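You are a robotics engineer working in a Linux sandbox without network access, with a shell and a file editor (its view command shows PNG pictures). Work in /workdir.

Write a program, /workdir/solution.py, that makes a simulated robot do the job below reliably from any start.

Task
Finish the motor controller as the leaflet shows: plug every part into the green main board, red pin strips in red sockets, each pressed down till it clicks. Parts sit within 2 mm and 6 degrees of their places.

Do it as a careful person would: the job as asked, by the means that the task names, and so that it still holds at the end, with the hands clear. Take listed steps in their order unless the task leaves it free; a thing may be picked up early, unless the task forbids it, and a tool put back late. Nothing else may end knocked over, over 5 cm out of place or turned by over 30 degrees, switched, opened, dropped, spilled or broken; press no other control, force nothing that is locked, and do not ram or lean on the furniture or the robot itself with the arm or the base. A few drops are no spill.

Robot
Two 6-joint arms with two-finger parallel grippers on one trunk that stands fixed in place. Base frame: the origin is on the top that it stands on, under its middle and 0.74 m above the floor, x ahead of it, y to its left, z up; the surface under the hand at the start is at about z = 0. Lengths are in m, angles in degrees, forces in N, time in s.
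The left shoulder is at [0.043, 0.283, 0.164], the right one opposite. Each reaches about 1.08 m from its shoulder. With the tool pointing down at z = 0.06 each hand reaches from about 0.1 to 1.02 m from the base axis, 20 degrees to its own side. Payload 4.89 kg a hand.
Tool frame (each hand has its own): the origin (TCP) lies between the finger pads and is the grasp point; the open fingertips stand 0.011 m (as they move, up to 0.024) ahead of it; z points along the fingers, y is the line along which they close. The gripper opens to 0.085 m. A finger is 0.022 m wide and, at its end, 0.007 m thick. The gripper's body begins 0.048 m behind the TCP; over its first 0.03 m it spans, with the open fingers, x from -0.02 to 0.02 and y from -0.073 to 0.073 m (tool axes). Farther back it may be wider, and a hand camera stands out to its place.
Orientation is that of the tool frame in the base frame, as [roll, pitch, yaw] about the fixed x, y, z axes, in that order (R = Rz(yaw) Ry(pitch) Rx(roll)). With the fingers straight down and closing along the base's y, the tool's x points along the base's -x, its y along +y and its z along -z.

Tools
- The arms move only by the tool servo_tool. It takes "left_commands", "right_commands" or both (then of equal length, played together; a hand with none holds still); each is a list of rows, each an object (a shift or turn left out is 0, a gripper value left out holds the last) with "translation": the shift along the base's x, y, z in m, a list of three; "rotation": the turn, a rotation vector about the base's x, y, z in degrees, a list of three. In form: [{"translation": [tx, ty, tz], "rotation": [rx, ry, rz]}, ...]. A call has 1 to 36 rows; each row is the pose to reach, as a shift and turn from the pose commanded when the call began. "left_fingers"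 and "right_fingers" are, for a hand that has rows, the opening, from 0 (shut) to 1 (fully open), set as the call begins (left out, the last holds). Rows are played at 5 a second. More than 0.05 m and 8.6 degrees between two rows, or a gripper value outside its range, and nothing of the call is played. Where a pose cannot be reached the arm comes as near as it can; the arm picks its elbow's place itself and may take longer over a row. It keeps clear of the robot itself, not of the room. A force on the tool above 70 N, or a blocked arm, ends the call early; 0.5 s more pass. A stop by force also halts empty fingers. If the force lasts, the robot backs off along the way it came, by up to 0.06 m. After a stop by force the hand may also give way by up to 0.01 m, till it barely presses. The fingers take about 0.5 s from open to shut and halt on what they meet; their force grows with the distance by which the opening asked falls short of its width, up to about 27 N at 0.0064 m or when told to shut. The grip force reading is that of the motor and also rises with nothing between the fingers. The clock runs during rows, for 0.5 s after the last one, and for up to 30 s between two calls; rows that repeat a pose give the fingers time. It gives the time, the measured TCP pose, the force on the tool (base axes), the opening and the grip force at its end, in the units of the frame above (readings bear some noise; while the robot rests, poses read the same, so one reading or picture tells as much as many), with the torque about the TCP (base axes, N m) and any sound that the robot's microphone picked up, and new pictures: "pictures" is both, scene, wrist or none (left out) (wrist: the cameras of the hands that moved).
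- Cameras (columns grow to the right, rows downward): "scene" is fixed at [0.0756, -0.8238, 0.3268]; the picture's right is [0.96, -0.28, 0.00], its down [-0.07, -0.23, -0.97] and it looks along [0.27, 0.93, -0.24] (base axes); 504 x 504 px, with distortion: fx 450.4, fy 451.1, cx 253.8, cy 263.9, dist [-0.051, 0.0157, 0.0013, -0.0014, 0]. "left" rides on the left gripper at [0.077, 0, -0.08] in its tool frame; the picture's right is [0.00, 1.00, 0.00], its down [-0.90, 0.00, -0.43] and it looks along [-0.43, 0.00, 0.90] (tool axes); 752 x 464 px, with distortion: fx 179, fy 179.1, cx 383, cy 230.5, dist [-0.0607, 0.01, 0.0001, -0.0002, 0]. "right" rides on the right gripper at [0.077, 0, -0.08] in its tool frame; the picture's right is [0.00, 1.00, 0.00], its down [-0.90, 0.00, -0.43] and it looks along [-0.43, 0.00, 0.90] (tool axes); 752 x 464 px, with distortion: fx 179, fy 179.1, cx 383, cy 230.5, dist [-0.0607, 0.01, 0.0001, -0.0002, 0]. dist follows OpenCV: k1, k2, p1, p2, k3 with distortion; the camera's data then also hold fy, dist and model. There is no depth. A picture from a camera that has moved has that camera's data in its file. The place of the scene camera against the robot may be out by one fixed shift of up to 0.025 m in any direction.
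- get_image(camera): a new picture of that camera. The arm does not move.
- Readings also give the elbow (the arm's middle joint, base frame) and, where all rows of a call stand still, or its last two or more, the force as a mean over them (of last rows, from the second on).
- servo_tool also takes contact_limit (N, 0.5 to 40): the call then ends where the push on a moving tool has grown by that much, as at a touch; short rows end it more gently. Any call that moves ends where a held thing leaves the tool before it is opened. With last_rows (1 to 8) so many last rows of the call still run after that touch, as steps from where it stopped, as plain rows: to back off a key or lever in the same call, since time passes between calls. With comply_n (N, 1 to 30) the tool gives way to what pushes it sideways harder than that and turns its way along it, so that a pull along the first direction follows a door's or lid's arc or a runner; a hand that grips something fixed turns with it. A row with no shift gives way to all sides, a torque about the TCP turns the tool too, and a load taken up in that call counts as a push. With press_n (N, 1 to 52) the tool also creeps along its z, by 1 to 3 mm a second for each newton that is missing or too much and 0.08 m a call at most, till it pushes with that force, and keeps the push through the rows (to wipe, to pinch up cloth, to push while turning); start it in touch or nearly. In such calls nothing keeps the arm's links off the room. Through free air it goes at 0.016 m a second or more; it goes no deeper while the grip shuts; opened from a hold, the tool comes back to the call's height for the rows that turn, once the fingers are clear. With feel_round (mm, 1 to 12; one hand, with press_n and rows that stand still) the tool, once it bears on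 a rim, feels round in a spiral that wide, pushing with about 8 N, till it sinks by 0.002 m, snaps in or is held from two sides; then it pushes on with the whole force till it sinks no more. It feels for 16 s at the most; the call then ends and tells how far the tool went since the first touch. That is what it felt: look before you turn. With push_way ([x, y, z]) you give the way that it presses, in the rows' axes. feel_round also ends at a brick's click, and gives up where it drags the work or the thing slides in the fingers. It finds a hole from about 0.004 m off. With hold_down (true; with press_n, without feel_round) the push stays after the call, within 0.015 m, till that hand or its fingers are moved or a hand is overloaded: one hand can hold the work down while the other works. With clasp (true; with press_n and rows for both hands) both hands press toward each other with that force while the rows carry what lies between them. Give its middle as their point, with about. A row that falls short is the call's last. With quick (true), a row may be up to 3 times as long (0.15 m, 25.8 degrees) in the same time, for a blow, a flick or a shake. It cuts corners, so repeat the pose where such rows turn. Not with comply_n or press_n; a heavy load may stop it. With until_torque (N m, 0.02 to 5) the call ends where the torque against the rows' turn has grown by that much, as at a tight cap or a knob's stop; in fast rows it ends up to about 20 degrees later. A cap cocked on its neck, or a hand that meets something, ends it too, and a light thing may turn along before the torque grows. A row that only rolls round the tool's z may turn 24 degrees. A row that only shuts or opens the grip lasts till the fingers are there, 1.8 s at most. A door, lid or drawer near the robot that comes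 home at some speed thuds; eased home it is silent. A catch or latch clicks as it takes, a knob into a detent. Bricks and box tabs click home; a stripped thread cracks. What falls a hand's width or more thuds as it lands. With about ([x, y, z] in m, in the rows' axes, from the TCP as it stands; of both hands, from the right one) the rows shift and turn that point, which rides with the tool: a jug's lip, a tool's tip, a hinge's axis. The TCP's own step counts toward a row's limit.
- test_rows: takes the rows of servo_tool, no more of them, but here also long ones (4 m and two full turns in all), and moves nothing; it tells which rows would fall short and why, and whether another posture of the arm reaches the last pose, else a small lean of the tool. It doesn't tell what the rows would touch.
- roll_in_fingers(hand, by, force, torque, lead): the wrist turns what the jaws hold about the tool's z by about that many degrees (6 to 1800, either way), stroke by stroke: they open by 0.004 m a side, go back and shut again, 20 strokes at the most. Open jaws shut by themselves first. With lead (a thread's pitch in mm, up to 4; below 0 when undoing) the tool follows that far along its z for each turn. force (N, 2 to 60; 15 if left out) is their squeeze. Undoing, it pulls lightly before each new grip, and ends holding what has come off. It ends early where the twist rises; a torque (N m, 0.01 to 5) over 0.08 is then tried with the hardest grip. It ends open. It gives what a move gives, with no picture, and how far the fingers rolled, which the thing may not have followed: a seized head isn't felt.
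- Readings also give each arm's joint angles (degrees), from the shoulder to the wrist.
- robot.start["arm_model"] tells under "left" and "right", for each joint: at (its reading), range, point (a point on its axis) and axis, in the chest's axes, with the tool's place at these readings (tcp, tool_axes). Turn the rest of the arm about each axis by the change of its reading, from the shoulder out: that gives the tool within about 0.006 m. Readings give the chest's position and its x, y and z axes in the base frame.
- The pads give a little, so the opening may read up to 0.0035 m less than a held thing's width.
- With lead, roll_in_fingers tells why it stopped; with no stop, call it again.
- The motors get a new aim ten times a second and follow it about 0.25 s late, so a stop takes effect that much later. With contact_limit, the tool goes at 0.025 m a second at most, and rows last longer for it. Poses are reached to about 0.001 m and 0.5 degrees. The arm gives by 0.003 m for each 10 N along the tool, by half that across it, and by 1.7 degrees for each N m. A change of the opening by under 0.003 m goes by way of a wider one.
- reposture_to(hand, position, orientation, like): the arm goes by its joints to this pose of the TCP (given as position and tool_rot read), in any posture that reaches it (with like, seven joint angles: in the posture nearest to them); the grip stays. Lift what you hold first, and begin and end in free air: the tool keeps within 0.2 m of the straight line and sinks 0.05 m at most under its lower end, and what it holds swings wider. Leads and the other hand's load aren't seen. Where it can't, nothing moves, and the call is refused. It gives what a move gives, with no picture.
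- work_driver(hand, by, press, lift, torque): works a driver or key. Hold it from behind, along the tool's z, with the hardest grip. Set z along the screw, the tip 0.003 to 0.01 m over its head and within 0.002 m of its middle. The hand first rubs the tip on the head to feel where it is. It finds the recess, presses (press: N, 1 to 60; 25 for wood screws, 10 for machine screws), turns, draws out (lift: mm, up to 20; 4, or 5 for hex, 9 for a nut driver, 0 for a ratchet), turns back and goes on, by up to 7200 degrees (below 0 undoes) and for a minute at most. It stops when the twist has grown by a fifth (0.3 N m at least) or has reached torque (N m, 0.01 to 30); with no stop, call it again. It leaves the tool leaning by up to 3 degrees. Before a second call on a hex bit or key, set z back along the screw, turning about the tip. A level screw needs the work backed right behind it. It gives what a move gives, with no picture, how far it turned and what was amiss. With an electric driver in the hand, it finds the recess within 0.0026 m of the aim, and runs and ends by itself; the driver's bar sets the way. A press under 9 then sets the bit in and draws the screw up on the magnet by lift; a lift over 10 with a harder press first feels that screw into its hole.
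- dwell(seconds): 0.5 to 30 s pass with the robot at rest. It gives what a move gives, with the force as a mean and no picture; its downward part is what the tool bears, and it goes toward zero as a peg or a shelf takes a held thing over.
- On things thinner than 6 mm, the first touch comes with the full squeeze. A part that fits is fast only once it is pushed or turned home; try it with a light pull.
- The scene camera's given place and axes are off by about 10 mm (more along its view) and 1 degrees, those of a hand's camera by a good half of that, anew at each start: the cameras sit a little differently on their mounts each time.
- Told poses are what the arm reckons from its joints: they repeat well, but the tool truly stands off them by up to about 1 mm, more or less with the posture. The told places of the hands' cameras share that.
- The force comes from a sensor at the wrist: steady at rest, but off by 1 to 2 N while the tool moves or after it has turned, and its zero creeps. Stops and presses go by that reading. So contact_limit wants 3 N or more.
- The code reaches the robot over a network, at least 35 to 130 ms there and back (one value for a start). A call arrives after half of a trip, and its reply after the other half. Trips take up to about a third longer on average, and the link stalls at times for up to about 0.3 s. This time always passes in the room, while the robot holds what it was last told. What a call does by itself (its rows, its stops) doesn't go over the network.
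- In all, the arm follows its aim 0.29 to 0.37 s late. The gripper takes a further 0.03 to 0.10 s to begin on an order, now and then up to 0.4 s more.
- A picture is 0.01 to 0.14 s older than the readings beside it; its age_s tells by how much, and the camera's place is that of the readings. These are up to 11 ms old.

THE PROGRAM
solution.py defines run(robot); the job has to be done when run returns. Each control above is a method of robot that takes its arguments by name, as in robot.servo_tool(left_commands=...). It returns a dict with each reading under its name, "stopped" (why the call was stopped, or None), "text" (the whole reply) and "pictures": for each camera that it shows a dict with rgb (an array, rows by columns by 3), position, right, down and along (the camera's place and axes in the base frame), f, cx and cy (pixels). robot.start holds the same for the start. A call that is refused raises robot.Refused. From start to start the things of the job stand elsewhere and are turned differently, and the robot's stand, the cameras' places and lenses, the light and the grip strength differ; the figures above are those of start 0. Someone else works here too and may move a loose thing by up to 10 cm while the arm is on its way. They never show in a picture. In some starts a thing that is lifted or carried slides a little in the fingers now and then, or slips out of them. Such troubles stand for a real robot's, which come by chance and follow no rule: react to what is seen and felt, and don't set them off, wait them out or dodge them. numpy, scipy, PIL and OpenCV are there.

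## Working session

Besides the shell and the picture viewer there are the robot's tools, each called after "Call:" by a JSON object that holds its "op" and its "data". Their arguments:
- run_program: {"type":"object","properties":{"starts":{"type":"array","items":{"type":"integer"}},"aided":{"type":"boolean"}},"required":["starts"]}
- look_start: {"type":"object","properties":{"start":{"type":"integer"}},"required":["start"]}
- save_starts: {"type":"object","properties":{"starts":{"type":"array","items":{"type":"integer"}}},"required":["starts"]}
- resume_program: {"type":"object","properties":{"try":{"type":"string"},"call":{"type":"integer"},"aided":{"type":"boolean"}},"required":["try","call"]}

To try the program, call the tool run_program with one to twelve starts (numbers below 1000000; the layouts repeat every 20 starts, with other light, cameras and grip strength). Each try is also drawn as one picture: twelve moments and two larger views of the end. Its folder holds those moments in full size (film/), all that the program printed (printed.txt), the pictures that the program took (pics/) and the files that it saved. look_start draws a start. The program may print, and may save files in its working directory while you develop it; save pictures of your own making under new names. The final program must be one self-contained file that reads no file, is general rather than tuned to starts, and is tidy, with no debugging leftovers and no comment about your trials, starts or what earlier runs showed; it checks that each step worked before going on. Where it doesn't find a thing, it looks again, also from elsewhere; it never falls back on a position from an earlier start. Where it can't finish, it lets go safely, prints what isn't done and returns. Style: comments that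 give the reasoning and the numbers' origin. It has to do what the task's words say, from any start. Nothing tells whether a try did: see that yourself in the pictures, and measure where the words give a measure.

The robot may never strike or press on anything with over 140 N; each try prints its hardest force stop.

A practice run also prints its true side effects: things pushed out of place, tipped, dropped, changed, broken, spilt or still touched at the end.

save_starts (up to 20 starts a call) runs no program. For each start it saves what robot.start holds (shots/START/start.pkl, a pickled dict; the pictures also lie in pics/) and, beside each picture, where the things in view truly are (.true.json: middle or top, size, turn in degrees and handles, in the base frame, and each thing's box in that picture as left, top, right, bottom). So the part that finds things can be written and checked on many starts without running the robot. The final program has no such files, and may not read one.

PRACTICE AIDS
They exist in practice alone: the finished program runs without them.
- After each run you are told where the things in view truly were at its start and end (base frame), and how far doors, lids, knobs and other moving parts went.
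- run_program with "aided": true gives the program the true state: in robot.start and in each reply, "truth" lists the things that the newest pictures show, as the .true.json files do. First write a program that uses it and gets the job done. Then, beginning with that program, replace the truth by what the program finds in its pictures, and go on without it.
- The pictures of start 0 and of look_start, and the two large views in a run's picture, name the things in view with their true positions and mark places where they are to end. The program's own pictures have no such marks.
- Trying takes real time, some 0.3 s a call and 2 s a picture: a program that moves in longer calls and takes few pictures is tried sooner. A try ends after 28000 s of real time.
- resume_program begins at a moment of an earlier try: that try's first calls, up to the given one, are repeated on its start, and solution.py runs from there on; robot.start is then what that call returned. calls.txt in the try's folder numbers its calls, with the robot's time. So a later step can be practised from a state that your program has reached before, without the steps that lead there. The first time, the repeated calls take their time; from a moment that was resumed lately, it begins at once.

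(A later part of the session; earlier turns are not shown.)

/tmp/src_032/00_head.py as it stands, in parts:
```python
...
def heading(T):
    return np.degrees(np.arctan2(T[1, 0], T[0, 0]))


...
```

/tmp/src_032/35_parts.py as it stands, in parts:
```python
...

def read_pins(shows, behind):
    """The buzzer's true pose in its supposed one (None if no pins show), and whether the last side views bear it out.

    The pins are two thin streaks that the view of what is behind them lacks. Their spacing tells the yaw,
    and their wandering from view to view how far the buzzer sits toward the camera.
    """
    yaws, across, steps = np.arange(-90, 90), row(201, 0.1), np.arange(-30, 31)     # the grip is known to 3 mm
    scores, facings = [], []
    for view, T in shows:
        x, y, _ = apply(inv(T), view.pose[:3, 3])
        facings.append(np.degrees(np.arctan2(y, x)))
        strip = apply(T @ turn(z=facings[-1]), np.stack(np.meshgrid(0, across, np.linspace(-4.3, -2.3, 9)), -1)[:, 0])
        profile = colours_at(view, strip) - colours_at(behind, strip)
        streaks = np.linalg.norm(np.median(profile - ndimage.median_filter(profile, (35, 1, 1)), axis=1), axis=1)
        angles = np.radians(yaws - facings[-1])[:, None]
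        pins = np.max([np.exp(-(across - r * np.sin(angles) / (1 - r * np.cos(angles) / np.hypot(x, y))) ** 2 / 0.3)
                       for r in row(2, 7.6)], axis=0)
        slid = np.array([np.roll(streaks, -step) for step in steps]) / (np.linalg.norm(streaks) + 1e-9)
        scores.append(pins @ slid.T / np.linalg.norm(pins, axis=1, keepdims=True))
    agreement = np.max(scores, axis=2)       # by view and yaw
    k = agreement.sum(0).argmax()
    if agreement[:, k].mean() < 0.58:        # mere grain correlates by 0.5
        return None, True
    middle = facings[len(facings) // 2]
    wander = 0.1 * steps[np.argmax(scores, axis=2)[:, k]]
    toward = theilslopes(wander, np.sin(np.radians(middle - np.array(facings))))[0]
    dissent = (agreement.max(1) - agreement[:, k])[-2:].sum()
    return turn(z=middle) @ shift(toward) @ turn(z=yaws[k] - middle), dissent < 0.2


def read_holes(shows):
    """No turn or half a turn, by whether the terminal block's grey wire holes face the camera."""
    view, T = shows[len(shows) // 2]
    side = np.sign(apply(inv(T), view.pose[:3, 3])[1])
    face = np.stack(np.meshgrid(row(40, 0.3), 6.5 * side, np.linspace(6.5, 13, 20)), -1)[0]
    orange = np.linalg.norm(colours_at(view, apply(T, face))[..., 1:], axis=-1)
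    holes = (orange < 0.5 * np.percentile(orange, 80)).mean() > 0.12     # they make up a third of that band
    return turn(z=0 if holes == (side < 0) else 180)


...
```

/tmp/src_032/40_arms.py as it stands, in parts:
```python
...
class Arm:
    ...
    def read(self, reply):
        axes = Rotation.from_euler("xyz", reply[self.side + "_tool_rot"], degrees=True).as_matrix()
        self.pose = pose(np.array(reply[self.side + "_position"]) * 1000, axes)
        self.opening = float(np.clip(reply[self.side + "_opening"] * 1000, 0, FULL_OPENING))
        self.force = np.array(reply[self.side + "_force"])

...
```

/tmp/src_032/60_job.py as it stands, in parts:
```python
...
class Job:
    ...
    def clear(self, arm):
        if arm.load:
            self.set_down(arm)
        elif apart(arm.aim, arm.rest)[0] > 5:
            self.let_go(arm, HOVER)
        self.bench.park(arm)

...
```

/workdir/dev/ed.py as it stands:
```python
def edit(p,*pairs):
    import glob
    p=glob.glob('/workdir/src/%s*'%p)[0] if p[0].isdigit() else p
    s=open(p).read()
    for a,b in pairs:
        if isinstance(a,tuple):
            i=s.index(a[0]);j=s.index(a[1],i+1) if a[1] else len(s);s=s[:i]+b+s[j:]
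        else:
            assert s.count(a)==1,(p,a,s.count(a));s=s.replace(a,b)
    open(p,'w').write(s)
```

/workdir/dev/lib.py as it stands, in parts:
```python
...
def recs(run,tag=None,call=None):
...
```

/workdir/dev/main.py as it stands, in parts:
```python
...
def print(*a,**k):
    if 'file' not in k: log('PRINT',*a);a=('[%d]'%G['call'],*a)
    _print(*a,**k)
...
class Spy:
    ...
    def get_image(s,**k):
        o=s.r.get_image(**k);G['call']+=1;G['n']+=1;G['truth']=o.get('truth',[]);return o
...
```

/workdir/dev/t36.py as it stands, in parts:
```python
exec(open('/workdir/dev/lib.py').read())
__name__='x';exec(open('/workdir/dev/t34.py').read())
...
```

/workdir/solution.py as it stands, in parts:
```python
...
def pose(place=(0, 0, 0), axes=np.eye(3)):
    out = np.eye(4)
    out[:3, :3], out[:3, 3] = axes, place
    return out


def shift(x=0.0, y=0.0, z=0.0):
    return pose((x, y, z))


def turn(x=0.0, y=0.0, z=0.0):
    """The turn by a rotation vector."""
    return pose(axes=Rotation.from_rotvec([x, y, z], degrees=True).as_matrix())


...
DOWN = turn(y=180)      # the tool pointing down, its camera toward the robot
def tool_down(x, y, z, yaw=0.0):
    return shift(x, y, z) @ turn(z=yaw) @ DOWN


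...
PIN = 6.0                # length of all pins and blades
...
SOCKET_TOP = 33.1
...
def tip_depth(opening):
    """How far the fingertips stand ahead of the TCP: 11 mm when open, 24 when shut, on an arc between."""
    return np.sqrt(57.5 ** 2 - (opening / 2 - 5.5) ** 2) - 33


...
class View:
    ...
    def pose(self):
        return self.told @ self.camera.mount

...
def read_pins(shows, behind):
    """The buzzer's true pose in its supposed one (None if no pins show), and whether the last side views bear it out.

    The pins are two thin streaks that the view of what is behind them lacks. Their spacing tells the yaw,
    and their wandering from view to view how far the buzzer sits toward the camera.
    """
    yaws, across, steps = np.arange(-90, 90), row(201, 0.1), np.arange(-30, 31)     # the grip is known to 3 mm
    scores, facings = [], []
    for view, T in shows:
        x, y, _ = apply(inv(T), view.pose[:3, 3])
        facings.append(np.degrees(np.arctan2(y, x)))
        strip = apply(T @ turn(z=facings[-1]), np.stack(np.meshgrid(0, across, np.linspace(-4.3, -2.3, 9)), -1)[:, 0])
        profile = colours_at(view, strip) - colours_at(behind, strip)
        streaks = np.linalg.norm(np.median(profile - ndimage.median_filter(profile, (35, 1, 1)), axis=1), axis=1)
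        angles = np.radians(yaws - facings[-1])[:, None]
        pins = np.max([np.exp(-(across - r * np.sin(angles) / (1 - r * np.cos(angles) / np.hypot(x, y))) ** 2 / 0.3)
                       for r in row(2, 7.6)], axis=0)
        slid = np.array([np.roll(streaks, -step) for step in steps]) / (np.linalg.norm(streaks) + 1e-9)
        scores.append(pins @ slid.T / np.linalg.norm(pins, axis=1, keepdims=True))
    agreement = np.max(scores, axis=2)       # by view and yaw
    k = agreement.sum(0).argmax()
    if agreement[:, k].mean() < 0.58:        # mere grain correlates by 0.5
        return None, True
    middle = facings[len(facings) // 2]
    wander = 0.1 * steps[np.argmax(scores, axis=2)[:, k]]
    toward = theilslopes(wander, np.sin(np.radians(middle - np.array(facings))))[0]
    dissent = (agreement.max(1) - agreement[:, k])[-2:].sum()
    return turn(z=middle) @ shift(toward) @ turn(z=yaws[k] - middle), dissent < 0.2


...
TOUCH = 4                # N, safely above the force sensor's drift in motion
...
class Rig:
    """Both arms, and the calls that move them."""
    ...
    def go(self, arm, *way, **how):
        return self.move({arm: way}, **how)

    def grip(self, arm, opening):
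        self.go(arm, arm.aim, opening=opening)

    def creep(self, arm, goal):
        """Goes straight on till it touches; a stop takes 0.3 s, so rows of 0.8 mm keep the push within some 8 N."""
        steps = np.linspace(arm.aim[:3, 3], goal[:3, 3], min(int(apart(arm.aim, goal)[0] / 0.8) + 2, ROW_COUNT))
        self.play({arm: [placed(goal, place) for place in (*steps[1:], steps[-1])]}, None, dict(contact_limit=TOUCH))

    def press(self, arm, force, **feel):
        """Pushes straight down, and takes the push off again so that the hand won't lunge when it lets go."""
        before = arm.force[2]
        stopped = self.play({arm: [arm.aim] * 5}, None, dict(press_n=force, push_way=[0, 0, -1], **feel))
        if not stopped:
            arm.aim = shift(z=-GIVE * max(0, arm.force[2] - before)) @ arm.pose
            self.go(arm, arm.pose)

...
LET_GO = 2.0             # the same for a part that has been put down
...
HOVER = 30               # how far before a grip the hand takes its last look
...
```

```bash
cd /workdir; python3 -c "
import cv2,numpy as np
ims=[cv2.imread('runs/033_start103/pics/%d_left.png'%n) for n in (525,527,529,531,533,535)]
print(ims[0].shape)
c=[cv2.resize(i[60:260,283:483],None,fx=2.5,fy=2.5,interpolation=cv2.INTER_CUBIC) for i in ims]
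cv2.imwrite('/tmp/bz103.png',np.vstack([np.hstack(c[:3]),np.hstack(c[3:])]))
"; cat src/15_kinds.py
```

```text
(464, 752, 3)
@dataclass(eq=False)
class Kind:
    """One kind of part."""
    name: str
    shape: Shape
    socket: Shape
    places: list             # of its sockets on the board
    handles: list            # the blocks by which it may be gripped, the widest first
    unease: tuple            # what a grip across its x, and one across its y, takes off a plan's score
    hides_yaw: bool = False  # whether only a look from the side tells for sure how it is turned
    reversible: bool = False  # whether it is the same after half a turn
    tippy: bool = False      # whether it falls over if let go beside its holes
    slack: float = 1.3       # it stands farther off than this only if a pin is beside its hole


FUSE_HANDLE = block("black", (18.8, 4.4), (0, 12.5))

# In the leaflet's order; the sockets' places are the board's layout, measured from its middle.
KINDS = [
    Kind("stepper driver", DRIVER, DRIVER_SOCKET, grid(row(4, 40), 33),
         block("black", (15.5, 20.3), (0, 4.2)) + block("black", (9, 9), (6.5, 15), (0, 1.55)), (0, 0.6)),
    Kind("processor board", PROCESSOR, PROCESSOR_SOCKET, [(-48, -5)],
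         block("black", (45.2, 17.8), (0, 4.2), (-1, 0)), (2.5, 0)),
    Kind("radio module", RADIO, RADIO_SOCKET, [(14, -5)], block("black", (24.6, 24), (0, 4.2)), (0, 0.6)),
    Kind("relay", RELAY, RELAY_SOCKET, [(60, -5)], block("black", (23, 15.6), (0, 25)), (0, 0.3)),
    Kind("red blade fuse", fuse("red", 1.1), FUSE_SOCKET, [(-58, -42)], FUSE_HANDLE, (0.6, 0),
         reversible=True, tippy=True),
    Kind("yellow blade fuse", fuse("yellow", 1.7), FUSE_SOCKET, [(-16, -42)], FUSE_HANDLE, (0.6, 0),
         reversible=True, tippy=True),
    Kind("buzzer", BUZZER, BUZZER_SOCKET, [(17, -42)], block("black", 14, (0, 11)), (0, 0),
         hides_yaw=True, reversible=True, tippy=True, slack=0.8),
    Kind("terminal block", TERMINAL, TERMINAL_SOCKET, [(50, -42)], block("black", (20.9, 13), (0, 15.7)), (0, 0.6),
         hides_yaw=True)]
```

View /tmp/bz103.png

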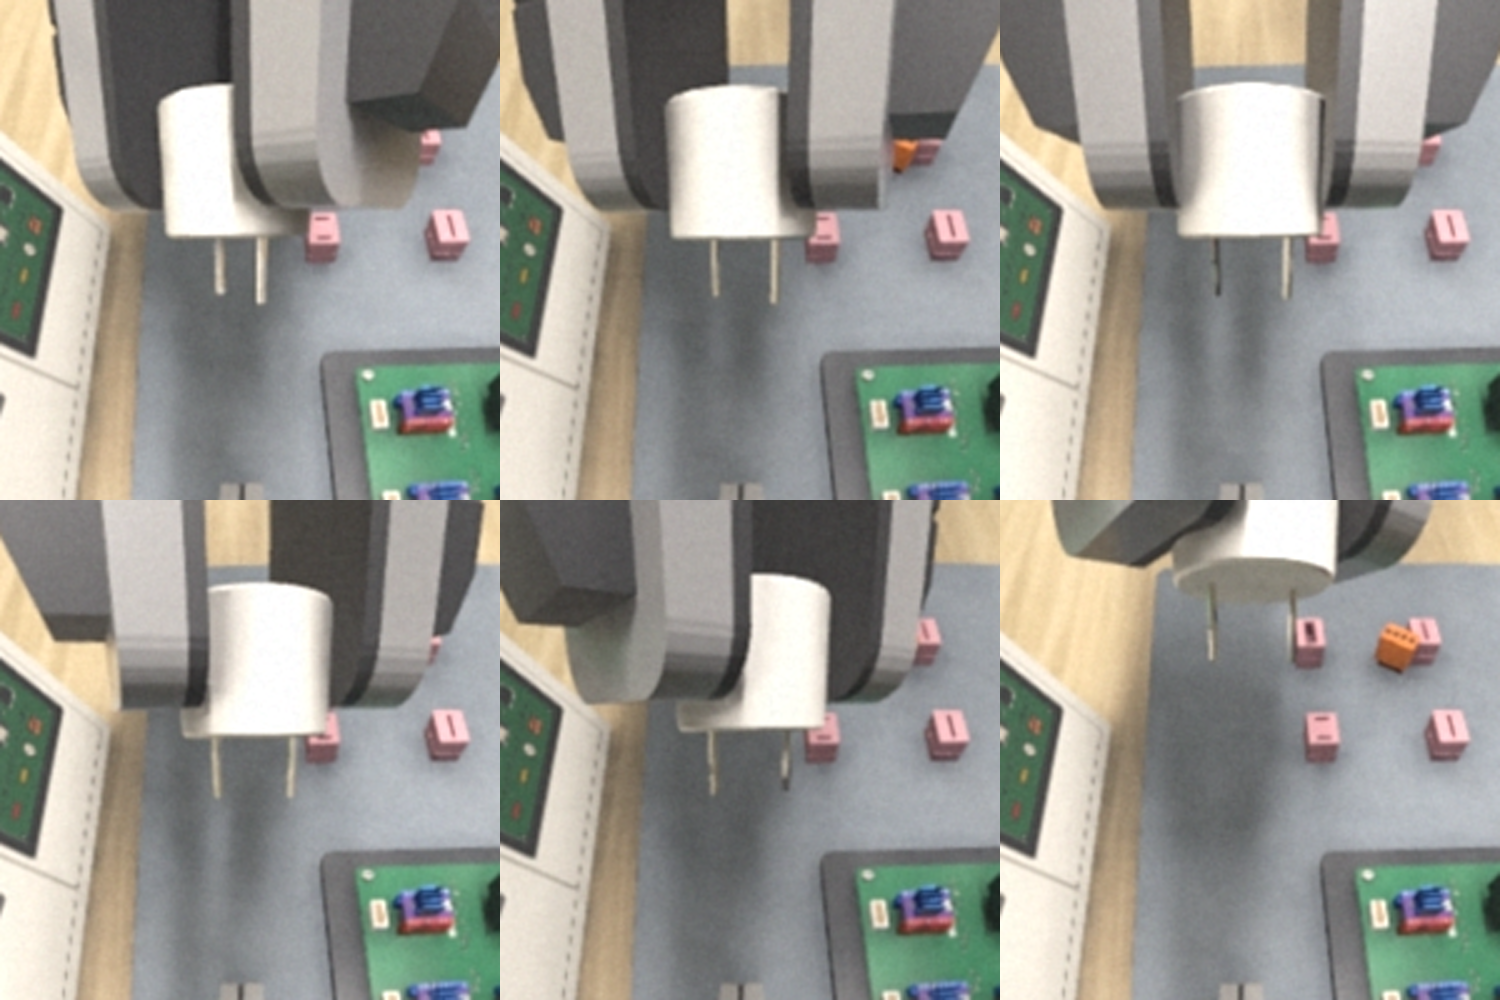

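```bash
cd /workdir; cat > dev/t37.py <<'EOF'
exec(open('/workdir/dev/lib.py').read())
import inspect as _i
src=open('src/35_parts.py').read()
a=src.index('def read_pins');b=src.index('def read_holes')
s=src[a:b].replace("    dissent =","    lev=np.sin(np.radians(middle - np.array(facings)));res=wander-toward*lev;res-=np.median(res);G_['res']=res;G_['ag']=agreement[:,k];G_['dis']=(agreement.max(1) - agreement[:, k])\n    dissent =")
G_={}
exec(s)
for r in sorted(glob.glob('runs/0[123]*/rec.pkl'))[4:]:
    r=r.split('/')[1]
    for c,a,tr in recs(r,'yaw'):
        if len(a)<2: continue
        G_.clear()
        try: fix,st=read_pins([tuple(x) for x in a[0]],a[1])
        except Exception as e: continue
        if fix is None: print(r,c,'none');continue
        print(r.ljust(12),c,'%4.0f'%heading(fix),st,np.round(G_['res'],1),'dis',np.round(G_['dis'],2))
EOF
python3 dev/t37.py 2>&1 | cut -c1-130
```

```text
025_start41  782  -15 True [ 0.1 -0.1 -0.   0.1  0. ] dis [0.02 0.01 0.01 0.03 0.02]
025_start45  469   26 True [ 0.1 -0.1  0.  -0.   0. ] dis [0.01 0.01 0.   0.01 0.  ]
025_start45  529  -84 True [-0.1  0.1  0.   0.  -0. ] dis [0.   0.   0.01 0.03 0.01]
025_start45  587   70 True [ 0.1 -0.1  0.  -0.1  0.1] dis [0.03 0.01 0.   0.02 0.04]
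025_start46  418   19 True [-0.1  0.   0.1  0.  -0.1] dis [0.   0.   0.   0.01 0.  ]
025_start48  436  -23 True [-0.   0.1 -0.1  0.1  0. ] dis [0.01 0.   0.1  0.   0.15]
025_start49  436   58 True [ 0.  -0.2  0.   0.4 -0.2] dis [0.   0.   0.01 0.02 0.01]
025_start50  443  -11 True [ 0. -0.  0.  0. -0.] dis [0.   0.01 0.   0.   0.  ]
025_start50  512  -15 True [0.5 0.  0.  0.  0.5] dis [0.   0.   0.   0.   0.01]
025_start57  456   -5 True [-0.1  0.   0.   0.  -0.1] dis [0.01 0.   0.   0.   0.  ]
026_start41  607   -2 True [ 0.   0.1 -0.1  0.1 -0. ] dis [0.   0.02 0.09 0.01 0.01]
026_start45  377   74 True [ 0.1 -0.  -0.1  0.   0. ] dis [0.01 0.   0.01 0.   0.  ]
026_start46  424  -74 True [-0.   0.   0.  -0.1  0. ] dis [0.02 0.01 0.   0.02 0.02]
026_start50  390   46 True [-0.1  0.1  0.   0.2 -0.2] dis [0.07 0.   0.   0.   0.03]
026_start58  372   42 True [ 0.   0.  -0.   0.2 -0. ] dis [0. 0. 0. 0. 0.]
026_start62  390  -49 True [-0.   0.   0.1  0.1 -0. ] dis [0.07 0.02 0.   0.09 0.02]
026_start63  362   89 True [ 0. -0.  0.  0. -0.] dis [0.   0.01 0.   0.   0.  ]
028_start60  422   -2 False [-0.4  0.1  0.   0.3 -0.9] dis [0.01 0.01 0.08 0.14 0.34]
028_start64  470  -50 True [ 0.1 -0.1 -0.2  0.   0. ] dis [0.   0.   0.   0.   0.01]
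028_start67  372   49 True [ 0.1 -0.3  0.1 -0.1  0. ] dis [0.   0.02 0.01 0.   0.  ]
028_start68  362  -13 True [ 0.  -0.1  0.2  0.  -0. ] dis [0.27 0.06 0.   0.01 0.  ]
028_start69  539  -66 True [0.2 0.  0.  0.2 0. ] dis [0.   0.01 0.   0.   0.  ]
028_start71  417  -85 True [ 0.  -0.1  0.  -0.1  0.1] dis [0.02 0.02 0.01 0.01 0.  ]
029_start72  363   18 True [ 0.  -0.1 -0.2  0.   0. ] dis [0.   0.   0.01 0.01 0.  ]
029_start73  360   43 True [-0.1  0.   0.1  0.  -0.1] dis [0.   0.   0.02 0.   0.  ]
029_start74  392  -33 True [ 0.  -0.1  0.   0.  -0. ] dis [0.03 0.01 0.01 0.04 0.02]
029_start75  381   47 True [-0.   0.  -0.1  0.   0. ] dis [0. 0. 0. 0. 0.]
029_start76  458  -19 True [ 0.1 -0.  -0.2  0.   0. ] dis [0.   0.   0.   0.01 0.04]
029_start77  1076  -66 True [ 0.2 -0.2  0.  -0.1  0.1] dis [0.01 0.   0.   0.   0.  ]
029_start79  417  -47 True [-0.   0.2  0.   0.3 -0.1] dis [0. 0. 0. 0. 0.]
030_start59  409  -47 True [ 0.3 -0.1 -0.2  0.   0.1] dis [0.   0.01 0.01 0.01 0.  ]
030_start61  643   77 True [-0.   0.2  0.  -0.   0. ] dis [0.01 0.   0.04 0.   0.  ]
030_start65  476    4 True [-0.   0.1  0.1 -0.   0. ] dis [0.02 0.02 0.   0.01 0.  ]
030_start66  433   81 True [ 0.  -0.   0.4 -0.   0. ] dis [0.01 0.04 0.02 0.02 0.  ]
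030_start77  412   77 True [ 0.  -0.   0.1 -0.   0. ] dis [0.07 0.   0.   0.01 0.  ]
030_start78  465  -77 True [ 0.1 -0.   0.   0.3 -0. ] dis [0.   0.01 0.   0.01 0.01]
032_start70  412  -11 True [-0.1  0.  -0.3  0.   0. ] dis [0.01 0.02 0.02 0.01 0.01]
032_start78  392  -44 True [-0.   0.1  0.   0.3 -0. ] dis [0.   0.05 0.01 0.01 0.01]
032_start80  383  -84 True [-0.1  0.   0.   0.1 -0.4] dis [0.   0.   0.06 0.03 0.11]
032_start81  398  -44 True [ 0.4 -0.2 -0.3  0.   0.1] dis [0.   0.06 0.01 0.02 0.01]
032_start87  391  -30 True [ 0.1  0.  -0.1 -0.1  0.2] dis [0.   0.01 0.03 0.   0.01]
032_start89  447   51 True [ 0.  -0.  -0.1  0.1  0. ] dis [0.01 0.   0.   0.   0.  ]
032_start90  436  -53 True [-0.   0.   0.3 -0.2  0. ] dis [0.   0.   0.01 0.03 0.01]
```

```bash
cd /workdir; cp -r src /tmp/src_033; python3 - <<'EOF'
exec(open('dev/ed.py').read())
edit('35',
("""    toward = theilslopes(wander, np.sin(np.radians(middle - np.array(facings))))[0]
    dissent = (agreement.max(1) - agreement[:, k])[-2:].sum()
    return turn(z=middle) @ shift(toward) @ turn(z=yaws[k] - middle), dissent < 0.2
""",
"""    levers = np.sin(np.radians(middle - np.array(facings)))
    toward = theilslopes(wander, levers)[0]
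    aside = wander - toward * levers
    jumped = np.abs(aside - np.median(aside)).max() > 0.55      # twice the scatter of the arm's poses
    dissent = (agreement.max(1) - agreement[:, k])[-2:].sum()
    return turn(z=middle) @ shift(toward) @ turn(z=yaws[k] - middle), dissent < 0.2 and not jumped
"""),
("and whether the last side views bear it out.","and whether it kept still in the fingers."))
EOF
python3 dev/build.py; python3 -c "import ast;ast.parse(open('solution.py').read())"; diff solution.py runs/033_start103/solution.py; awk 'length>120' solution.py | wc -l
```

```text
once: []
2195 lines; longest 120 ; >125: 0 >120: 0
1049c1049
<     """The buzzer's true pose in its supposed one (None if no pins show), and whether it kept still in the fingers.
---
>     """The buzzer's true pose in its supposed one (None if no pins show), and whether the last side views bear it out.
1073,1076c1073
<     levers = np.sin(np.radians(middle - np.array(facings)))
<     toward = theilslopes(wander, levers)[0]
<     aside = wander - toward * levers
<     jumped = np.abs(aside - np.median(aside)).max() > 0.55      # twice the scatter of the arm's poses
---
>     toward = theilslopes(wander, np.sin(np.radians(middle - np.array(facings))))[0]
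1078c1075
<     return turn(z=middle) @ shift(toward) @ turn(z=yaws[k] - middle), dissent < 0.2 and not jumped
---
>     return turn(z=middle) @ shift(toward) @ turn(z=yaws[k] - middle), dissent < 0.2
0
```

Call:
{"op": "run_program", "data": {"starts": [107,108,109,110,111,112,113]}}

```text
start 107: the program ran to its end; ended at 786 s after 431 calls; force stops 0; side effects: none; picture: runs/034_start107/film.png
truly, at the start (base frame, m): green main board middle [0.283, 0.09, 0.021], turned -171.0 degrees; purple stepper driver middle [0.418, 0.199, 0.019], turned 134.0 degrees; purple stepper driver middle [0.523, 0.446, 0.019], turned -154.0 degrees; purple stepper driver middle [0.442, 0.036, 0.019], turned 34.0 degrees; purple stepper driver middle [0.296, 0.277, 0.019], turned -67.0 degrees; blue processor board middle [0.25, 0.227, 0.015], turned -112.0 degrees; black radio module middle [0.487, 0.058, 0.015], turned 64.0 degrees; black relay middle [0.481, 0.177, 0.024], turned 135.0 degrees; red blade fuse middle [0.458, -0.185, 0.01], turned -120.0 degrees; yellow blade fuse middle [0.49, -0.116, 0.01], turned -165.0 degrees; orange terminal block middle [0.422, -0.147, 0.019], turned -3.0 degrees; white buzzer middle [0.332, -0.036, 0.017], turned -8.0 degrees; motor controller leaflet middle [0.67, 0.13, 0.133], turned -90.0 degrees; grey work mat middle [0.376, 0.139, 0.013], turned -89.0 degrees
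truly, at the end (base frame, m): green main board middle [0.283, 0.09, 0.021], turned -171.0 degrees; purple stepper driver middle [0.308, 0.06, 0.038], turned -172.0 degrees; purple stepper driver middle [0.229, 0.048, 0.038], turned -171.0 degrees; purple stepper driver middle [0.348, 0.066, 0.038], turned -171.0 degrees; purple stepper driver middle [0.269, 0.054, 0.038], turned -171.0 degrees; blue processor board middle [0.331, 0.102, 0.034], turned -171.0 degrees; black radio module middle [0.269, 0.092, 0.033], turned -171.0 degrees; black relay middle [0.223, 0.085, 0.043], turned -171.0 degrees; red blade fuse middle [0.335, 0.14, 0.036], turned -171.0 degrees; yellow blade fuse middle [0.293, 0.134, 0.036], turned 9.0 degrees; orange terminal block middle [0.228, 0.123, 0.038], turned -171.0 degrees; white buzzer middle [0.26, 0.128, 0.036], turned 10.0 degrees
All parts are plugged in.

start 108: the program ran to its end; ended at 967 s after 483 calls; force stops 0; side effects: none; picture: runs/034_start108/film.png
truly, at the start (base frame, m): green main board middle [0.321, -0.001, 0.021], turned -162.0 degrees; purple stepper driver middle [0.378, 0.343, 0.019], turned 62.0 degrees; purple stepper driver middle [0.474, 0.077, 0.019], turned 19.0 degrees; purple stepper driver middle [0.517, 0.173, 0.019], turned 6.0 degrees; purple stepper driver middle [0.48, 0.354, 0.019], turned -165.0 degrees; blue processor board middle [0.565, 0.366, 0.009], turned 120.0 degrees; black radio module middle [0.367, 0.25, 0.018], turned 43.0 degrees; black relay middle [0.293, -0.228, 0.024], turned -48.0 degrees; red blade fuse middle [0.508, -0.26, 0.01], turned -44.0 degrees; yellow blade fuse middle [0.221, -0.146, 0.01], turned 8.0 degrees; orange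 terminal block middle [0.285, -0.124, 0.019], turned -38.0 degrees; white buzzer middle [0.228, -0.232, 0.017], turned 57.0 degrees; motor controller leaflet middle [0.658, 0.05, 0.133], turned -90.0 degrees; grey work mat middle [0.373, 0.03, 0.013], turned -90.0 degrees
truly, at the end (base frame, m): green main board middle [0.321, -0.001, 0.021], turned -162.0 degrees; purple stepper driver middle [0.35, -0.027, 0.038], turned -162.0 degrees; purple stepper driver middle [0.389, -0.014, 0.038], turned -162.0 degrees; purple stepper driver middle [0.274, -0.051, 0.038], turned -162.0 degrees; purple stepper driver middle [0.312, -0.039, 0.038], turned -163.0 degrees; blue processor board middle [0.366, 0.018, 0.034], turned -162.0 degrees; black radio module middle [0.307, -0.001, 0.033], turned -162.0 degrees; black relay middle [0.263, -0.015, 0.043], turned -162.0 degrees; red blade fuse middle [0.364, 0.057, 0.036], turned 18.0 degrees; yellow blade fuse middle [0.324, 0.044, 0.036], turned 17.0 degrees; orange terminal block middle [0.261, 0.023, 0.038], turned -163.0 degrees; white buzzer middle [0.292, 0.033, 0.036], turned -132.0 degrees
All parts are plugged in.

start 109: the program ran to its end; ended at 987 s after 496 calls; force stops 0; side effects: none; picture: runs/034_start109/film.png
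truly, at the start (base frame, m): green main board middle [0.413, -0.072, 0.021], turned -111.0 degrees; purple stepper driver middle [0.524, 0.234, 0.019], turned 115.0 degrees; purple stepper driver middle [0.5, 0.114, 0.019], turned -47.0 degrees; purple stepper driver middle [0.361, 0.282, 0.011], turned 13.0 degrees; purple stepper driver middle [0.48, 0.32, 0.007], turned -33.0 degrees; blue processor board middle [0.404, 0.107, 0.015], turned -60.0 degrees; black radio module middle [0.175, -0.164, 0.007], turned 158.0 degrees; black relay middle [0.285, 0.032, 0.024], turned -105.0 degrees; red blade fuse middle [0.519, -0.248, 0.01], turned -66.0 degrees; yellow blade fuse middle [0.239, -0.07, 0.01], turned -162.0 degrees; orange terminal block middle [0.207, -0.236, 0.019], turned 58.0 degrees; white buzzer middle [0.369, -0.371, 0.017], turned 161.0 degrees; motor controller leaflet middle [0.661, -0.05, 0.133], turned -90.0 degrees; grey work mat middle [0.375, -0.07, 0.013], turned -90.0 degrees
truly, at the end (base frame, m): green main board middle [0.413, -0.072, 0.021], turned -111.0 degrees; purple stepper driver middle [0.437, -0.102, 0.038], turned -111.0 degrees; purple stepper driver middle [0.451, -0.065, 0.038], turned -111.0 degrees; purple stepper driver middle [0.423, -0.14, 0.038], turned -111.0 degrees; purple stepper driver middle [0.466, -0.028, 0.038], turned -112.0 degrees; blue processor board middle [0.426, -0.025, 0.034], turned -111.0 degrees; black radio module middle [0.404, -0.083, 0.033], turned -111.0 degrees; black relay middle [0.387, -0.126, 0.043], turned -111.0 degrees; red blade fuse middle [0.395, -0.003, 0.036], turned -110.0 degrees; yellow blade fuse middle [0.38, -0.042, 0.036], turned -110.0 degrees; orange terminal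 block middle [0.356, -0.104, 0.038], turned -111.0 degrees; white buzzer middle [0.368, -0.073, 0.036], turned 72.0 degrees
red blade fuse: the fingers didn't get it as planned
All parts are plugged in.

start 110: the program ran to its end; ended at 922 s after 476 calls; force stops 0; side effects: none; picture: runs/034_start110/film.png
truly, at the start (base frame, m): green main board middle [0.222, 0.062, 0.021], turned 178.0 degrees; purple stepper driver middle [0.411, 0.204, 0.019], turned -87.0 degrees; purple stepper driver middle [0.296, 0.353, 0.019], turned -82.0 degrees; purple stepper driver middle [0.309, 0.242, 0.019], turned 111.0 degrees; purple stepper driver middle [0.237, 0.212, 0.019], turned 138.0 degrees; blue processor board middle [0.368, 0.413, 0.007], turned -101.0 degrees; black radio module middle [0.386, 0.104, 0.015], turned -16.0 degrees; black relay middle [0.391, -0.178, 0.024], turned 100.0 degrees; red blade fuse middle [0.166, -0.212, 0.01], turned -127.0 degrees; yellow blade fuse middle [0.344, -0.161, 0.01], turned -17.0 degrees; orange terminal block middle [0.29, -0.084, 0.019], turned 140.0 degrees; white buzzer middle [0.214, -0.142, 0.017], turned -109.0 degrees; motor controller leaflet middle [0.57, 0.03, 0.133], turned -90.0 degrees; grey work mat middle [0.275, 0.03, 0.013], turned -90.0 degrees
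truly, at the end (base frame, m): green main board middle [0.222, 0.062, 0.021], turned 178.0 degrees; purple stepper driver middle [0.24, 0.028, 0.038], turned 178.0 degrees; purple stepper driver middle [0.161, 0.031, 0.038], turned 178.0 degrees; purple stepper driver middle [0.28, 0.027, 0.038], turned 179.0 degrees; purple stepper driver middle [0.201, 0.03, 0.038], turned 178.0 degrees; blue processor board middle [0.27, 0.066, 0.034], turned 178.0 degrees; black radio module middle [0.208, 0.067, 0.033], turned 178.0 degrees; black relay middle [0.162, 0.069, 0.043], turned 178.0 degrees; red blade fuse middle [0.281, 0.102, 0.036], turned 178.0 degrees; yellow blade fuse middle [0.238, 0.104, 0.036], turned -2.0 degrees; orange terminal block middle [0.173, 0.106, 0.038], turned 179.0 degrees; white buzzer middle [0.206, 0.105, 0.036], turned -1.0 degrees
yellow blade fuse: it can't be brought to its socket as it is held
All parts are plugged in.

start 111: the program ran to its end; ended at 966 s after 480 calls; force stops 0; side effects: none; picture: runs/034_start111/film.png
truly, at the start (base frame, m): green main board middle [0.325, 0.061, 0.021], turned -81.0 degrees; purple stepper driver middle [0.294, 0.276, 0.019], turned -42.0 degrees; purple stepper driver middle [0.23, 0.294, 0.019], turned 7.0 degrees; purple stepper driver middle [0.478, 0.134, 0.019], turned 131.0 degrees; purple stepper driver middle [0.433, 0.376, 0.019], turned -179.0 degrees; blue processor board middle [0.405, 0.23, 0.015], turned 10.0 degrees; black radio module middle [0.149, -0.014, 0.015], turned -115.0 degrees; black relay middle [0.462, 0.213, 0.024], turned 78.0 degrees; red blade fuse middle [0.32, -0.176, 0.01], turned -168.0 degrees; yellow blade fuse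 middle [0.225, -0.169, 0.01], turned 25.0 degrees; orange terminal block middle [0.423, -0.231, 0.019], turned 89.0 degrees; white buzzer middle [0.39, -0.187, 0.017], turned 87.0 degrees; motor controller leaflet middle [0.609, 0.194, 0.133], turned -91.0 degrees; grey work mat middle [0.314, 0.101, 0.013], turned -91.0 degrees
truly, at the end (base frame, m): green main board middle [0.325, 0.061, 0.021], turned -81.0 degrees; purple stepper driver middle [0.349, 0.125, 0.038], turned -81.0 degrees; purple stepper driver middle [0.361, 0.046, 0.038], turned -81.0 degrees; purple stepper driver middle [0.367, 0.006, 0.038], turned -81.0 degrees; purple stepper driver middle [0.355, 0.085, 0.038], turned -81.0 degrees; blue processor board middle [0.313, 0.108, 0.034], turned -81.0 degrees; black radio module middle [0.322, 0.046, 0.033], turned -81.0 degrees; black relay middle [0.329, 0.001, 0.043], turned -82.0 degrees; red blade fuse middle [0.275, 0.112, 0.036], turned -82.0 degrees; yellow blade fuse middle [0.281, 0.07, 0.036], turned -82.0 degrees; orange terminal block middle [0.291, 0.005, 0.038], turned -81.0 degrees; white buzzer middle [0.286, 0.038, 0.036], turned 99.0 degrees; motor controller leaflet middle [0.609, 0.194, 0.133], turned -91.0 degrees
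All parts are plugged in.

start 112: the program ran to its end; ended at 921 s after 484 calls; force stops 0; side effects: none; picture: runs/034_start112/film.png
truly, at the start (base frame, m): green main board middle [0.316, -0.033, 0.021], turned 95.0 degrees; purple stepper driver middle [0.475, 0.033, 0.019], turned -18.0 degrees; purple stepper driver middle [0.184, 0.168, 0.019], turned 164.0 degrees; purple stepper driver middle [0.234, 0.202, 0.019], turned 130.0 degrees; purple stepper driver middle [0.446, -0.058, 0.019], turned 140.0 degrees; blue processor board middle [0.419, 0.305, 0.015], turned -59.0 degrees; black radio module middle [0.419, 0.147, 0.015], turned 95.0 degrees; black relay middle [0.358, -0.314, 0.024], turned 124.0 degrees; red blade fuse middle [0.255, 0.141, 0.01], turned 65.0 degrees; yellow blade fuse middle [0.404, -0.197, 0.01], turned 167.0 degrees; orange terminal block middle [0.413, 0.013, 0.019], turned -124.0 degrees; white buzzer middle [0.261, -0.291, 0.017], turned 37.0 degrees; motor controller leaflet middle [0.62, -0.02, 0.133], turned -90.0 degrees; grey work mat middle [0.311, 0.001, 0.013], turned -86.0 degrees
truly, at the end (base frame, m): green main board middle [0.317, -0.033, 0.021], turned 94.0 degrees; purple stepper driver middle [0.288, -0.095, 0.038], turned 94.0 degrees; purple stepper driver middle [0.279, 0.024, 0.038], turned 94.0 degrees; purple stepper driver middle [0.282, -0.015, 0.038], turned 95.0 degrees; purple stepper driver middle [0.285, -0.055, 0.038], turned 95.0 degrees; blue processor board middle [0.325, -0.081, 0.034], turned 94.0 degrees; black radio module middle [0.321, -0.018, 0.033], turned 94.0 degrees; black relay middle [0.317, 0.028, 0.043], turned 95.0 degrees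; red blade fuse middle [0.363, -0.088, 0.036], turned 94.0 degrees; yellow blade fuse middle [0.36, -0.046, 0.036], turned -85.0 degrees; orange terminal block middle [0.355, 0.02, 0.038], turned 94.0 degrees; white buzzer middle [0.357, -0.013, 0.036], turned -84.0 degrees
red blade fuse: the red blade fuse slipped out of the fingers
All parts are plugged in.

start 113: the program ran to its end; ended at 1026 s after 493 calls; force stops 0; side effects: none; picture: runs/034_start113/film.png
truly, at the start (base frame, m): green main board middle [0.238, -0.088, 0.021], turned -123.0 degrees; purple stepper driver middle [0.409, 0.289, 0.011], turned 0.0 degrees; purple stepper driver middle [0.297, 0.219, 0.019], turned 83.0 degrees; purple stepper driver middle [0.519, -0.043, 0.019], turned 94.0 degrees; purple stepper driver middle [0.433, 0.192, 0.019], turned -17.0 degrees; blue processor board middle [0.461, 0.011, 0.015], turned 18.0 degrees; black radio module middle [0.519, 0.218, 0.015], turned -116.0 degrees; black relay middle [0.487, 0.07, 0.024], turned 40.0 degrees; red blade fuse middle [0.256, -0.322, 0.01], turned -30.0 degrees; yellow blade fuse middle [0.53, -0.159, 0.01], turned -44.0 degrees; orange terminal block middle [0.337, -0.31, 0.019], turned 73.0 degrees; white buzzer middle [0.504, -0.093, 0.017], turned 38.0 degrees; motor controller leaflet middle [0.669, -0.02, 0.133], turned -90.0 degrees
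truly, at the end (base frame, m): green main board middle [0.239, -0.088, 0.021], turned -123.0 degrees; purple stepper driver middle [0.299, -0.056, 0.038], turned -123.0 degrees; purple stepper driver middle [0.233, -0.156, 0.038], turned -124.0 degrees; purple stepper driver middle [0.255, -0.123, 0.038], turned -124.0 degrees; purple stepper driver middle [0.277, -0.089, 0.038], turned -124.0 degrees; blue processor board middle [0.261, -0.044, 0.034], turned -124.0 degrees; black radio module middle [0.227, -0.097, 0.033], turned -124.0 degrees; black relay middle [0.202, -0.135, 0.043], turned -124.0 degrees; red blade fuse middle [0.236, -0.016, 0.036], turned -124.0 degrees; yellow blade fuse middle [0.212, -0.051, 0.036], turned 56.0 degrees; orange terminal block middle [0.176, -0.106, 0.038], turned -124.0 degrees; white buzzer middle [0.194, -0.079, 0.036], turned -123.0 degrees
red blade fuse: the fingers met something on their way to it
All parts are plugged in.
```

```bash
cd /workdir; R=runs/034_start108; tail -115 $R/calls.txt | awk '{print $1,$2,substr($4,1,3)}' | paste -sd'|' | fold -w 200; ls $R/pics | grep png | tail -42 | paste -sd' '; cat src/10_shapes.py | sed -n '/BUZZER/,+3p'
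```

```text
369 761.5 ser|370 767.2 ser|371 768.4 ser|372 769.9 ser|373 771.8 ser|374 773.6 ser|375 776.5 ser|376 778.2 ser|377 779.3 ser|378 780.4 ser|379 783.9 ser|380 787.5 ser|381 787.6 get|382 791.2 ser|383 
791.2 get|384 793.0 ser|385 793.1 get|386 794.8 ser|387 794.9 get|388 801.9 ser|389 802.0 get|390 804.2 ser|391 805.5 ser|392 806.7 ser|393 808.0 ser|394 811.9 ser|395 815.9 ser|396 817.2 ser|397 818.
3 ser|398 818.4 get|399 819.9 ser|400 820.0 get|401 821.5 ser|402 821.6 get|403 823.1 ser|404 823.2 get|405 824.8 ser|406 824.9 get|407 826.0 ser|408 826.1 get|409 827.5 ser|410 831.4 ser|411 837.1 se
r|412 838.2 ser|413 838.3 get|414 840.8 ser|415 840.9 get|416 842.8 ser|417 846.0 ser|418 847.7 ser|419 848.8 ser|420 849.9 ser|421 851.4 ser|422 853.1 ser|423 854.9 ser|424 858.4 ser|425 860.1 ser|42
6 861.2 ser|427 862.3 ser|428 866.4 ser|429 866.5 get|430 869.8 ser|431 869.9 get|432 871.6 ser|433 871.8 get|434 873.5 ser|435 873.6 get|436 882.7 ser|437 882.8 get|438 885.1 ser|439 886.4 ser|440 88
7.5 ser|441 888.8 ser|442 891.3 ser|443 895.3 ser|444 896.6 ser|445 897.7 ser|446 897.8 get|447 899.4 ser|448 899.5 get|449 901.0 ser|450 901.1 get|451 902.6 ser|452 902.7 get|453 904.2 ser|454 904.3 
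get|455 905.4 ser|456 906.8 ser|457 910.7 ser|458 916.5 ser|459 917.8 ser|460 917.9 get|461 920.6 ser|462 920.7 get|463 922.7 ser|464 925.5 ser|465 930.1 ser|466 931.4 ser|467 932.9 ser|468 934.6 ser|
469 936.4 ser|470 939.6 ser|471 941.3 ser|472 942.4 ser|473 943.5 ser|474 947.7 ser|475 947.7 get|476 950.0 ser|477 951.6 ser|478 955.1 ser|479 958.6 ser|480 958.7 get|481 961.8 ser|482 963.3 ser|483 
966.8 ser
341_right.png 343_right.png 345_right.png 348_right.png 357_left.png 366_left.png 368_left.png 383_right.png 385_right.png 387_right.png 389_right.png 391_right.png 401_left.png 409_left.png 411_left.png 426_right.png 428_right.png 430_right.png 432_right.png 434_right.png 444_left.png 446_left.png 448_left.png 450_left.png 452_left.png 454_left.png 459_right.png 461_right.png 476_right.png 478_right.png 480_right.png 482_right.png 484_right.png 493_left.png 495_left.png 497_left.png 499_left.png 501_left.png 508_right.png 510_right.png 523_right.png 528_right.png
BUZZER_SOCKET = Shape(block("black", (3.9, 3.9), SOCKET, grid(row(2, 7.6), 0)))
TERMINAL_SOCKET = Shape(block("orange", (20.8, 8.6), SOCKET), block("hole", (18.2, 6), PRINT))
MOTOR_PLUG = Shape(block("white", (12, 6), (-8.1, -1.5)), block("tan", (10, 4), (-1.6, -1.48)))

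BUZZER = Shape(block("white", 14, (0, 11)), block("hole", 2.2, (10.9, 11.02)),
               block("steel", (0.7, 0.7), (-PIN, 0), grid(row(2, 7.6), 0)))
TERMINAL = Shape(block("orange", (20.9, 13), (0, 15.7)), block("orange", (17.3, 5), (-PIN, 0)),
                 block("hole", (3.4, 4.6), (15.6, 15.72), grid(row(4, 5.08), 0.55)),
```

```bash
cd /workdir; python3 -c "
import cv2,numpy as np
R='runs/034_start108/pics/'
ims=[cv2.imread(R+'%d_left.png'%n) for n in (444,446,448,450,452,454)]
c=[cv2.resize(i[60:260,283:483],None,fx=2,fy=2,interpolation=cv2.INTER_CUBIC) for i in ims]
ims=[cv2.imread(R+'%d_right.png'%n) for n in (459,461)]
c+=[cv2.resize(i[220:300,343:423],None,fx=5,fy=5,interpolation=cv2.INTER_CUBIC) for i in ims]
cv2.imwrite('/tmp/bz108.png',np.vstack([np.hstack(c[:4]),np.hstack(c[4:])]))
"
```

```text
(no output)
```

View /tmp/bz108.png

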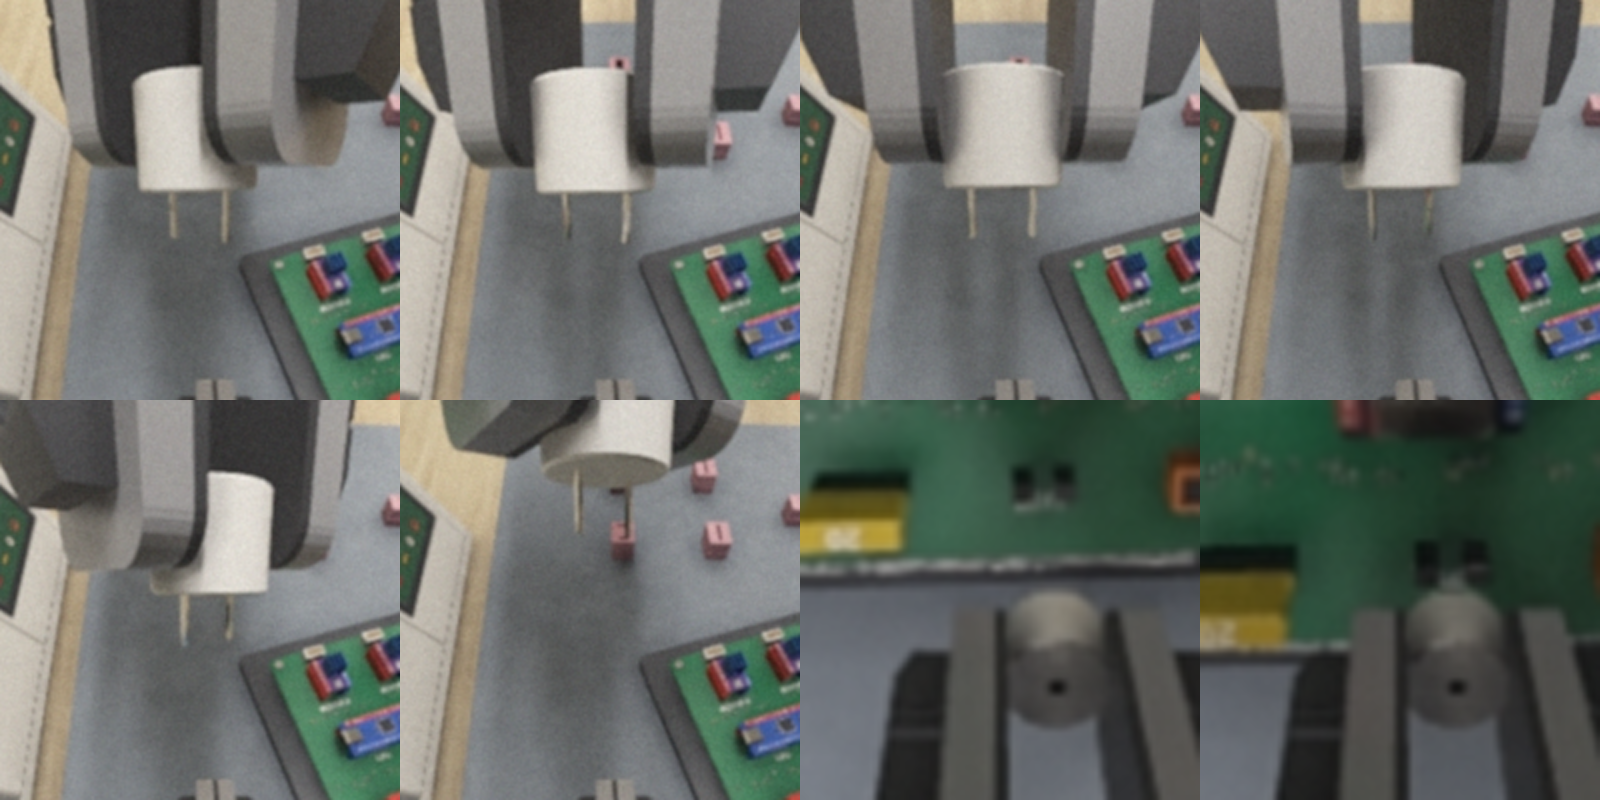

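```bash
cd /workdir; cp solution.py /tmp/solution_034.py; cat > dev/e40.py <<'EOF'
exec(open('/workdir/dev/lib.py').read())
def run(robot):
    rig=Rig(robot);arm=rig.arms[1]
    def T(tag):
        tr=robot.get_image(camera='right').get('truth',[])
        b=[t for t in tr if 'buzz' in t['name']]
        print(tag,np.round(arm.pose[:3,3],1),'F',arm.force,'op %.1f'%arm.opening,'click',rig.clicked,[(np.round(np.array(t['centre'])*1e3,1).tolist(),t['yaw'],t['tilt']) for t in b])
    T('start')
    top=arm.pose
    rig.go(arm,shift(z=-4)@top,contact_limit=5);T('hover')
    rig.creep(arm,shift(z=-PIN-9)@top);T('creep')
    rig.press(arm,13);T('press')
    rig.grip(arm,arm.opening+2*LET_GO);T('open')
    rig.go(arm, arm.aim @ shift(z=-8), arm.aim @ shift(z=-20), arm.aim @ shift(z=-45));T('back')
    tool=tool_down(*top[:2,3],SOCKET_TOP+11+tip_depth(0),heading(top@DOWN))
    rig.go(arm,shift(z=HOVER)@tool,opening=0)
    rig.go(arm, shift(z=PIN + 2) @ tool, contact_limit=TOUCH + 1)
    rig.creep(arm, shift(z=-4.5) @ tool);T('touch')
    rig.press(arm,30);T('push')
    rig.go(arm, shift(z=HOVER) @ tool);T('up')
EOF
echo "exec(open('/workdir/dev/e40.py').read())" > solution.py; grep -n "def tool_down" -A3 src/*.py
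```

```text
src/00_head.py:112:def tool_down(x, y, z, yaw=0.0):
src/00_head.py-113-    return shift(x, y, z) @ turn(z=yaw) @ DOWN
src/00_head.py-114-
src/00_head.py-115-
```

Call:
{"op": "resume_program", "data": {"try": "034_start108", "call": 415, "aided": true}}

```text
start 108: the program ran to its end; ended at 863 s after 21 calls; force stops 0; side effects: none; picture: runs/035_start108/film.png
truly, at the start (base frame, m): green main board middle [0.321, -0.001, 0.021], turned -162.0 degrees; purple stepper driver middle [0.378, 0.343, 0.019], turned 62.0 degrees; purple stepper driver middle [0.474, 0.077, 0.019], turned 19.0 degrees; purple stepper driver middle [0.517, 0.173, 0.019], turned 6.0 degrees; purple stepper driver middle [0.48, 0.354, 0.019], turned -165.0 degrees; blue processor board middle [0.565, 0.366, 0.009], turned 120.0 degrees; black radio module middle [0.367, 0.25, 0.018], turned 43.0 degrees; black relay middle [0.293, -0.228, 0.024], turned -48.0 degrees; red blade fuse middle [0.508, -0.26, 0.01], turned -44.0 degrees; yellow blade fuse middle [0.221, -0.146, 0.01], turned 8.0 degrees; orange terminal block middle [0.285, -0.124, 0.019], turned -38.0 degrees; white buzzer middle [0.228, -0.232, 0.017], turned 57.0 degrees; motor controller leaflet middle [0.658, 0.05, 0.133], turned -90.0 degrees; grey work mat middle [0.373, 0.03, 0.013], turned -90.0 degrees
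truly, at the end (base frame, m): green main board middle [0.321, -0.001, 0.021], turned -162.0 degrees; purple stepper driver middle [0.351, -0.027, 0.038], turned -162.0 degrees; purple stepper driver middle [0.389, -0.014, 0.038], turned -162.0 degrees; purple stepper driver middle [0.274, -0.051, 0.038], turned -162.0 degrees; purple stepper driver middle [0.312, -0.039, 0.038], turned -163.0 degrees; blue processor board middle [0.366, 0.018, 0.034], turned -162.0 degrees; black radio module middle [0.307, -0.001, 0.033], turned -162.0 degrees; black relay middle [0.263, -0.015, 0.043], turned -162.0 degrees; red blade fuse middle [0.364, 0.057, 0.036], turned 18.0 degrees; yellow blade fuse middle [0.324, 0.044, 0.036], turned 17.0 degrees; orange terminal block middle [0.285, -0.124, 0.019], turned -38.0 degrees; white buzzer middle [0.292, 0.034, 0.036], turned -132.0 degrees; grey work mat middle [0.374, 0.03, 0.013], turned -90.0 degrees; motor controller leaflet middle [0.658, 0.049, 0.133], turned -90.0 degrees
start [293.1  35.8  75.6] F [-0.5 -0.2  0.2] op 14.0 click False [([294.0, 33.0, 51.0], -132.0, 0)]
hover [293.   35.9  71.4] F [0.2 0.  0.1] op 14.0 click False [([293.0, 33.0, 47.0], -132.0, 0)]
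creep [292.7  35.6  61.4] F [-0.3 -0.9  0.5] op 14.0 click False [([293.0, 32.0, 37.0], -132.0, 0)]
press [292.4  36.1  60.8] F [-0.4  0.3  0.1] op 14.0 click True [([293.0, 33.0, 36.0], -132.0, 0)]
open [292.5  36.1  60.8] F [-0.4  0.6 -0.1] op 17.5 click True [([293.0, 33.0, 36.0], -132.0, 0)]
back [292.5  36.1 105.6] F [-0.1  0.4 -1.1] op 17.5 click True [([293.0, 33.0, 36.0], -132.0, 0)]
touch [293.7  35.7  68.5] F [-0.2 -0.3  0.1] op 0.0 click True [([293.0, 33.0, 36.0], -132.0, 0)]
push [293.6  36.1  67.9] F [ 0.3 -0.9  2.5] op 0.0 click True [([292.0, 34.0, 36.0], -131.0, 0)]
up [292.7  35.6  97.2] F [ 0.2 -0.1 -0.6] op 0.0 click True [([292.0, 34.0, 36.0], -132.0, 0)]
```

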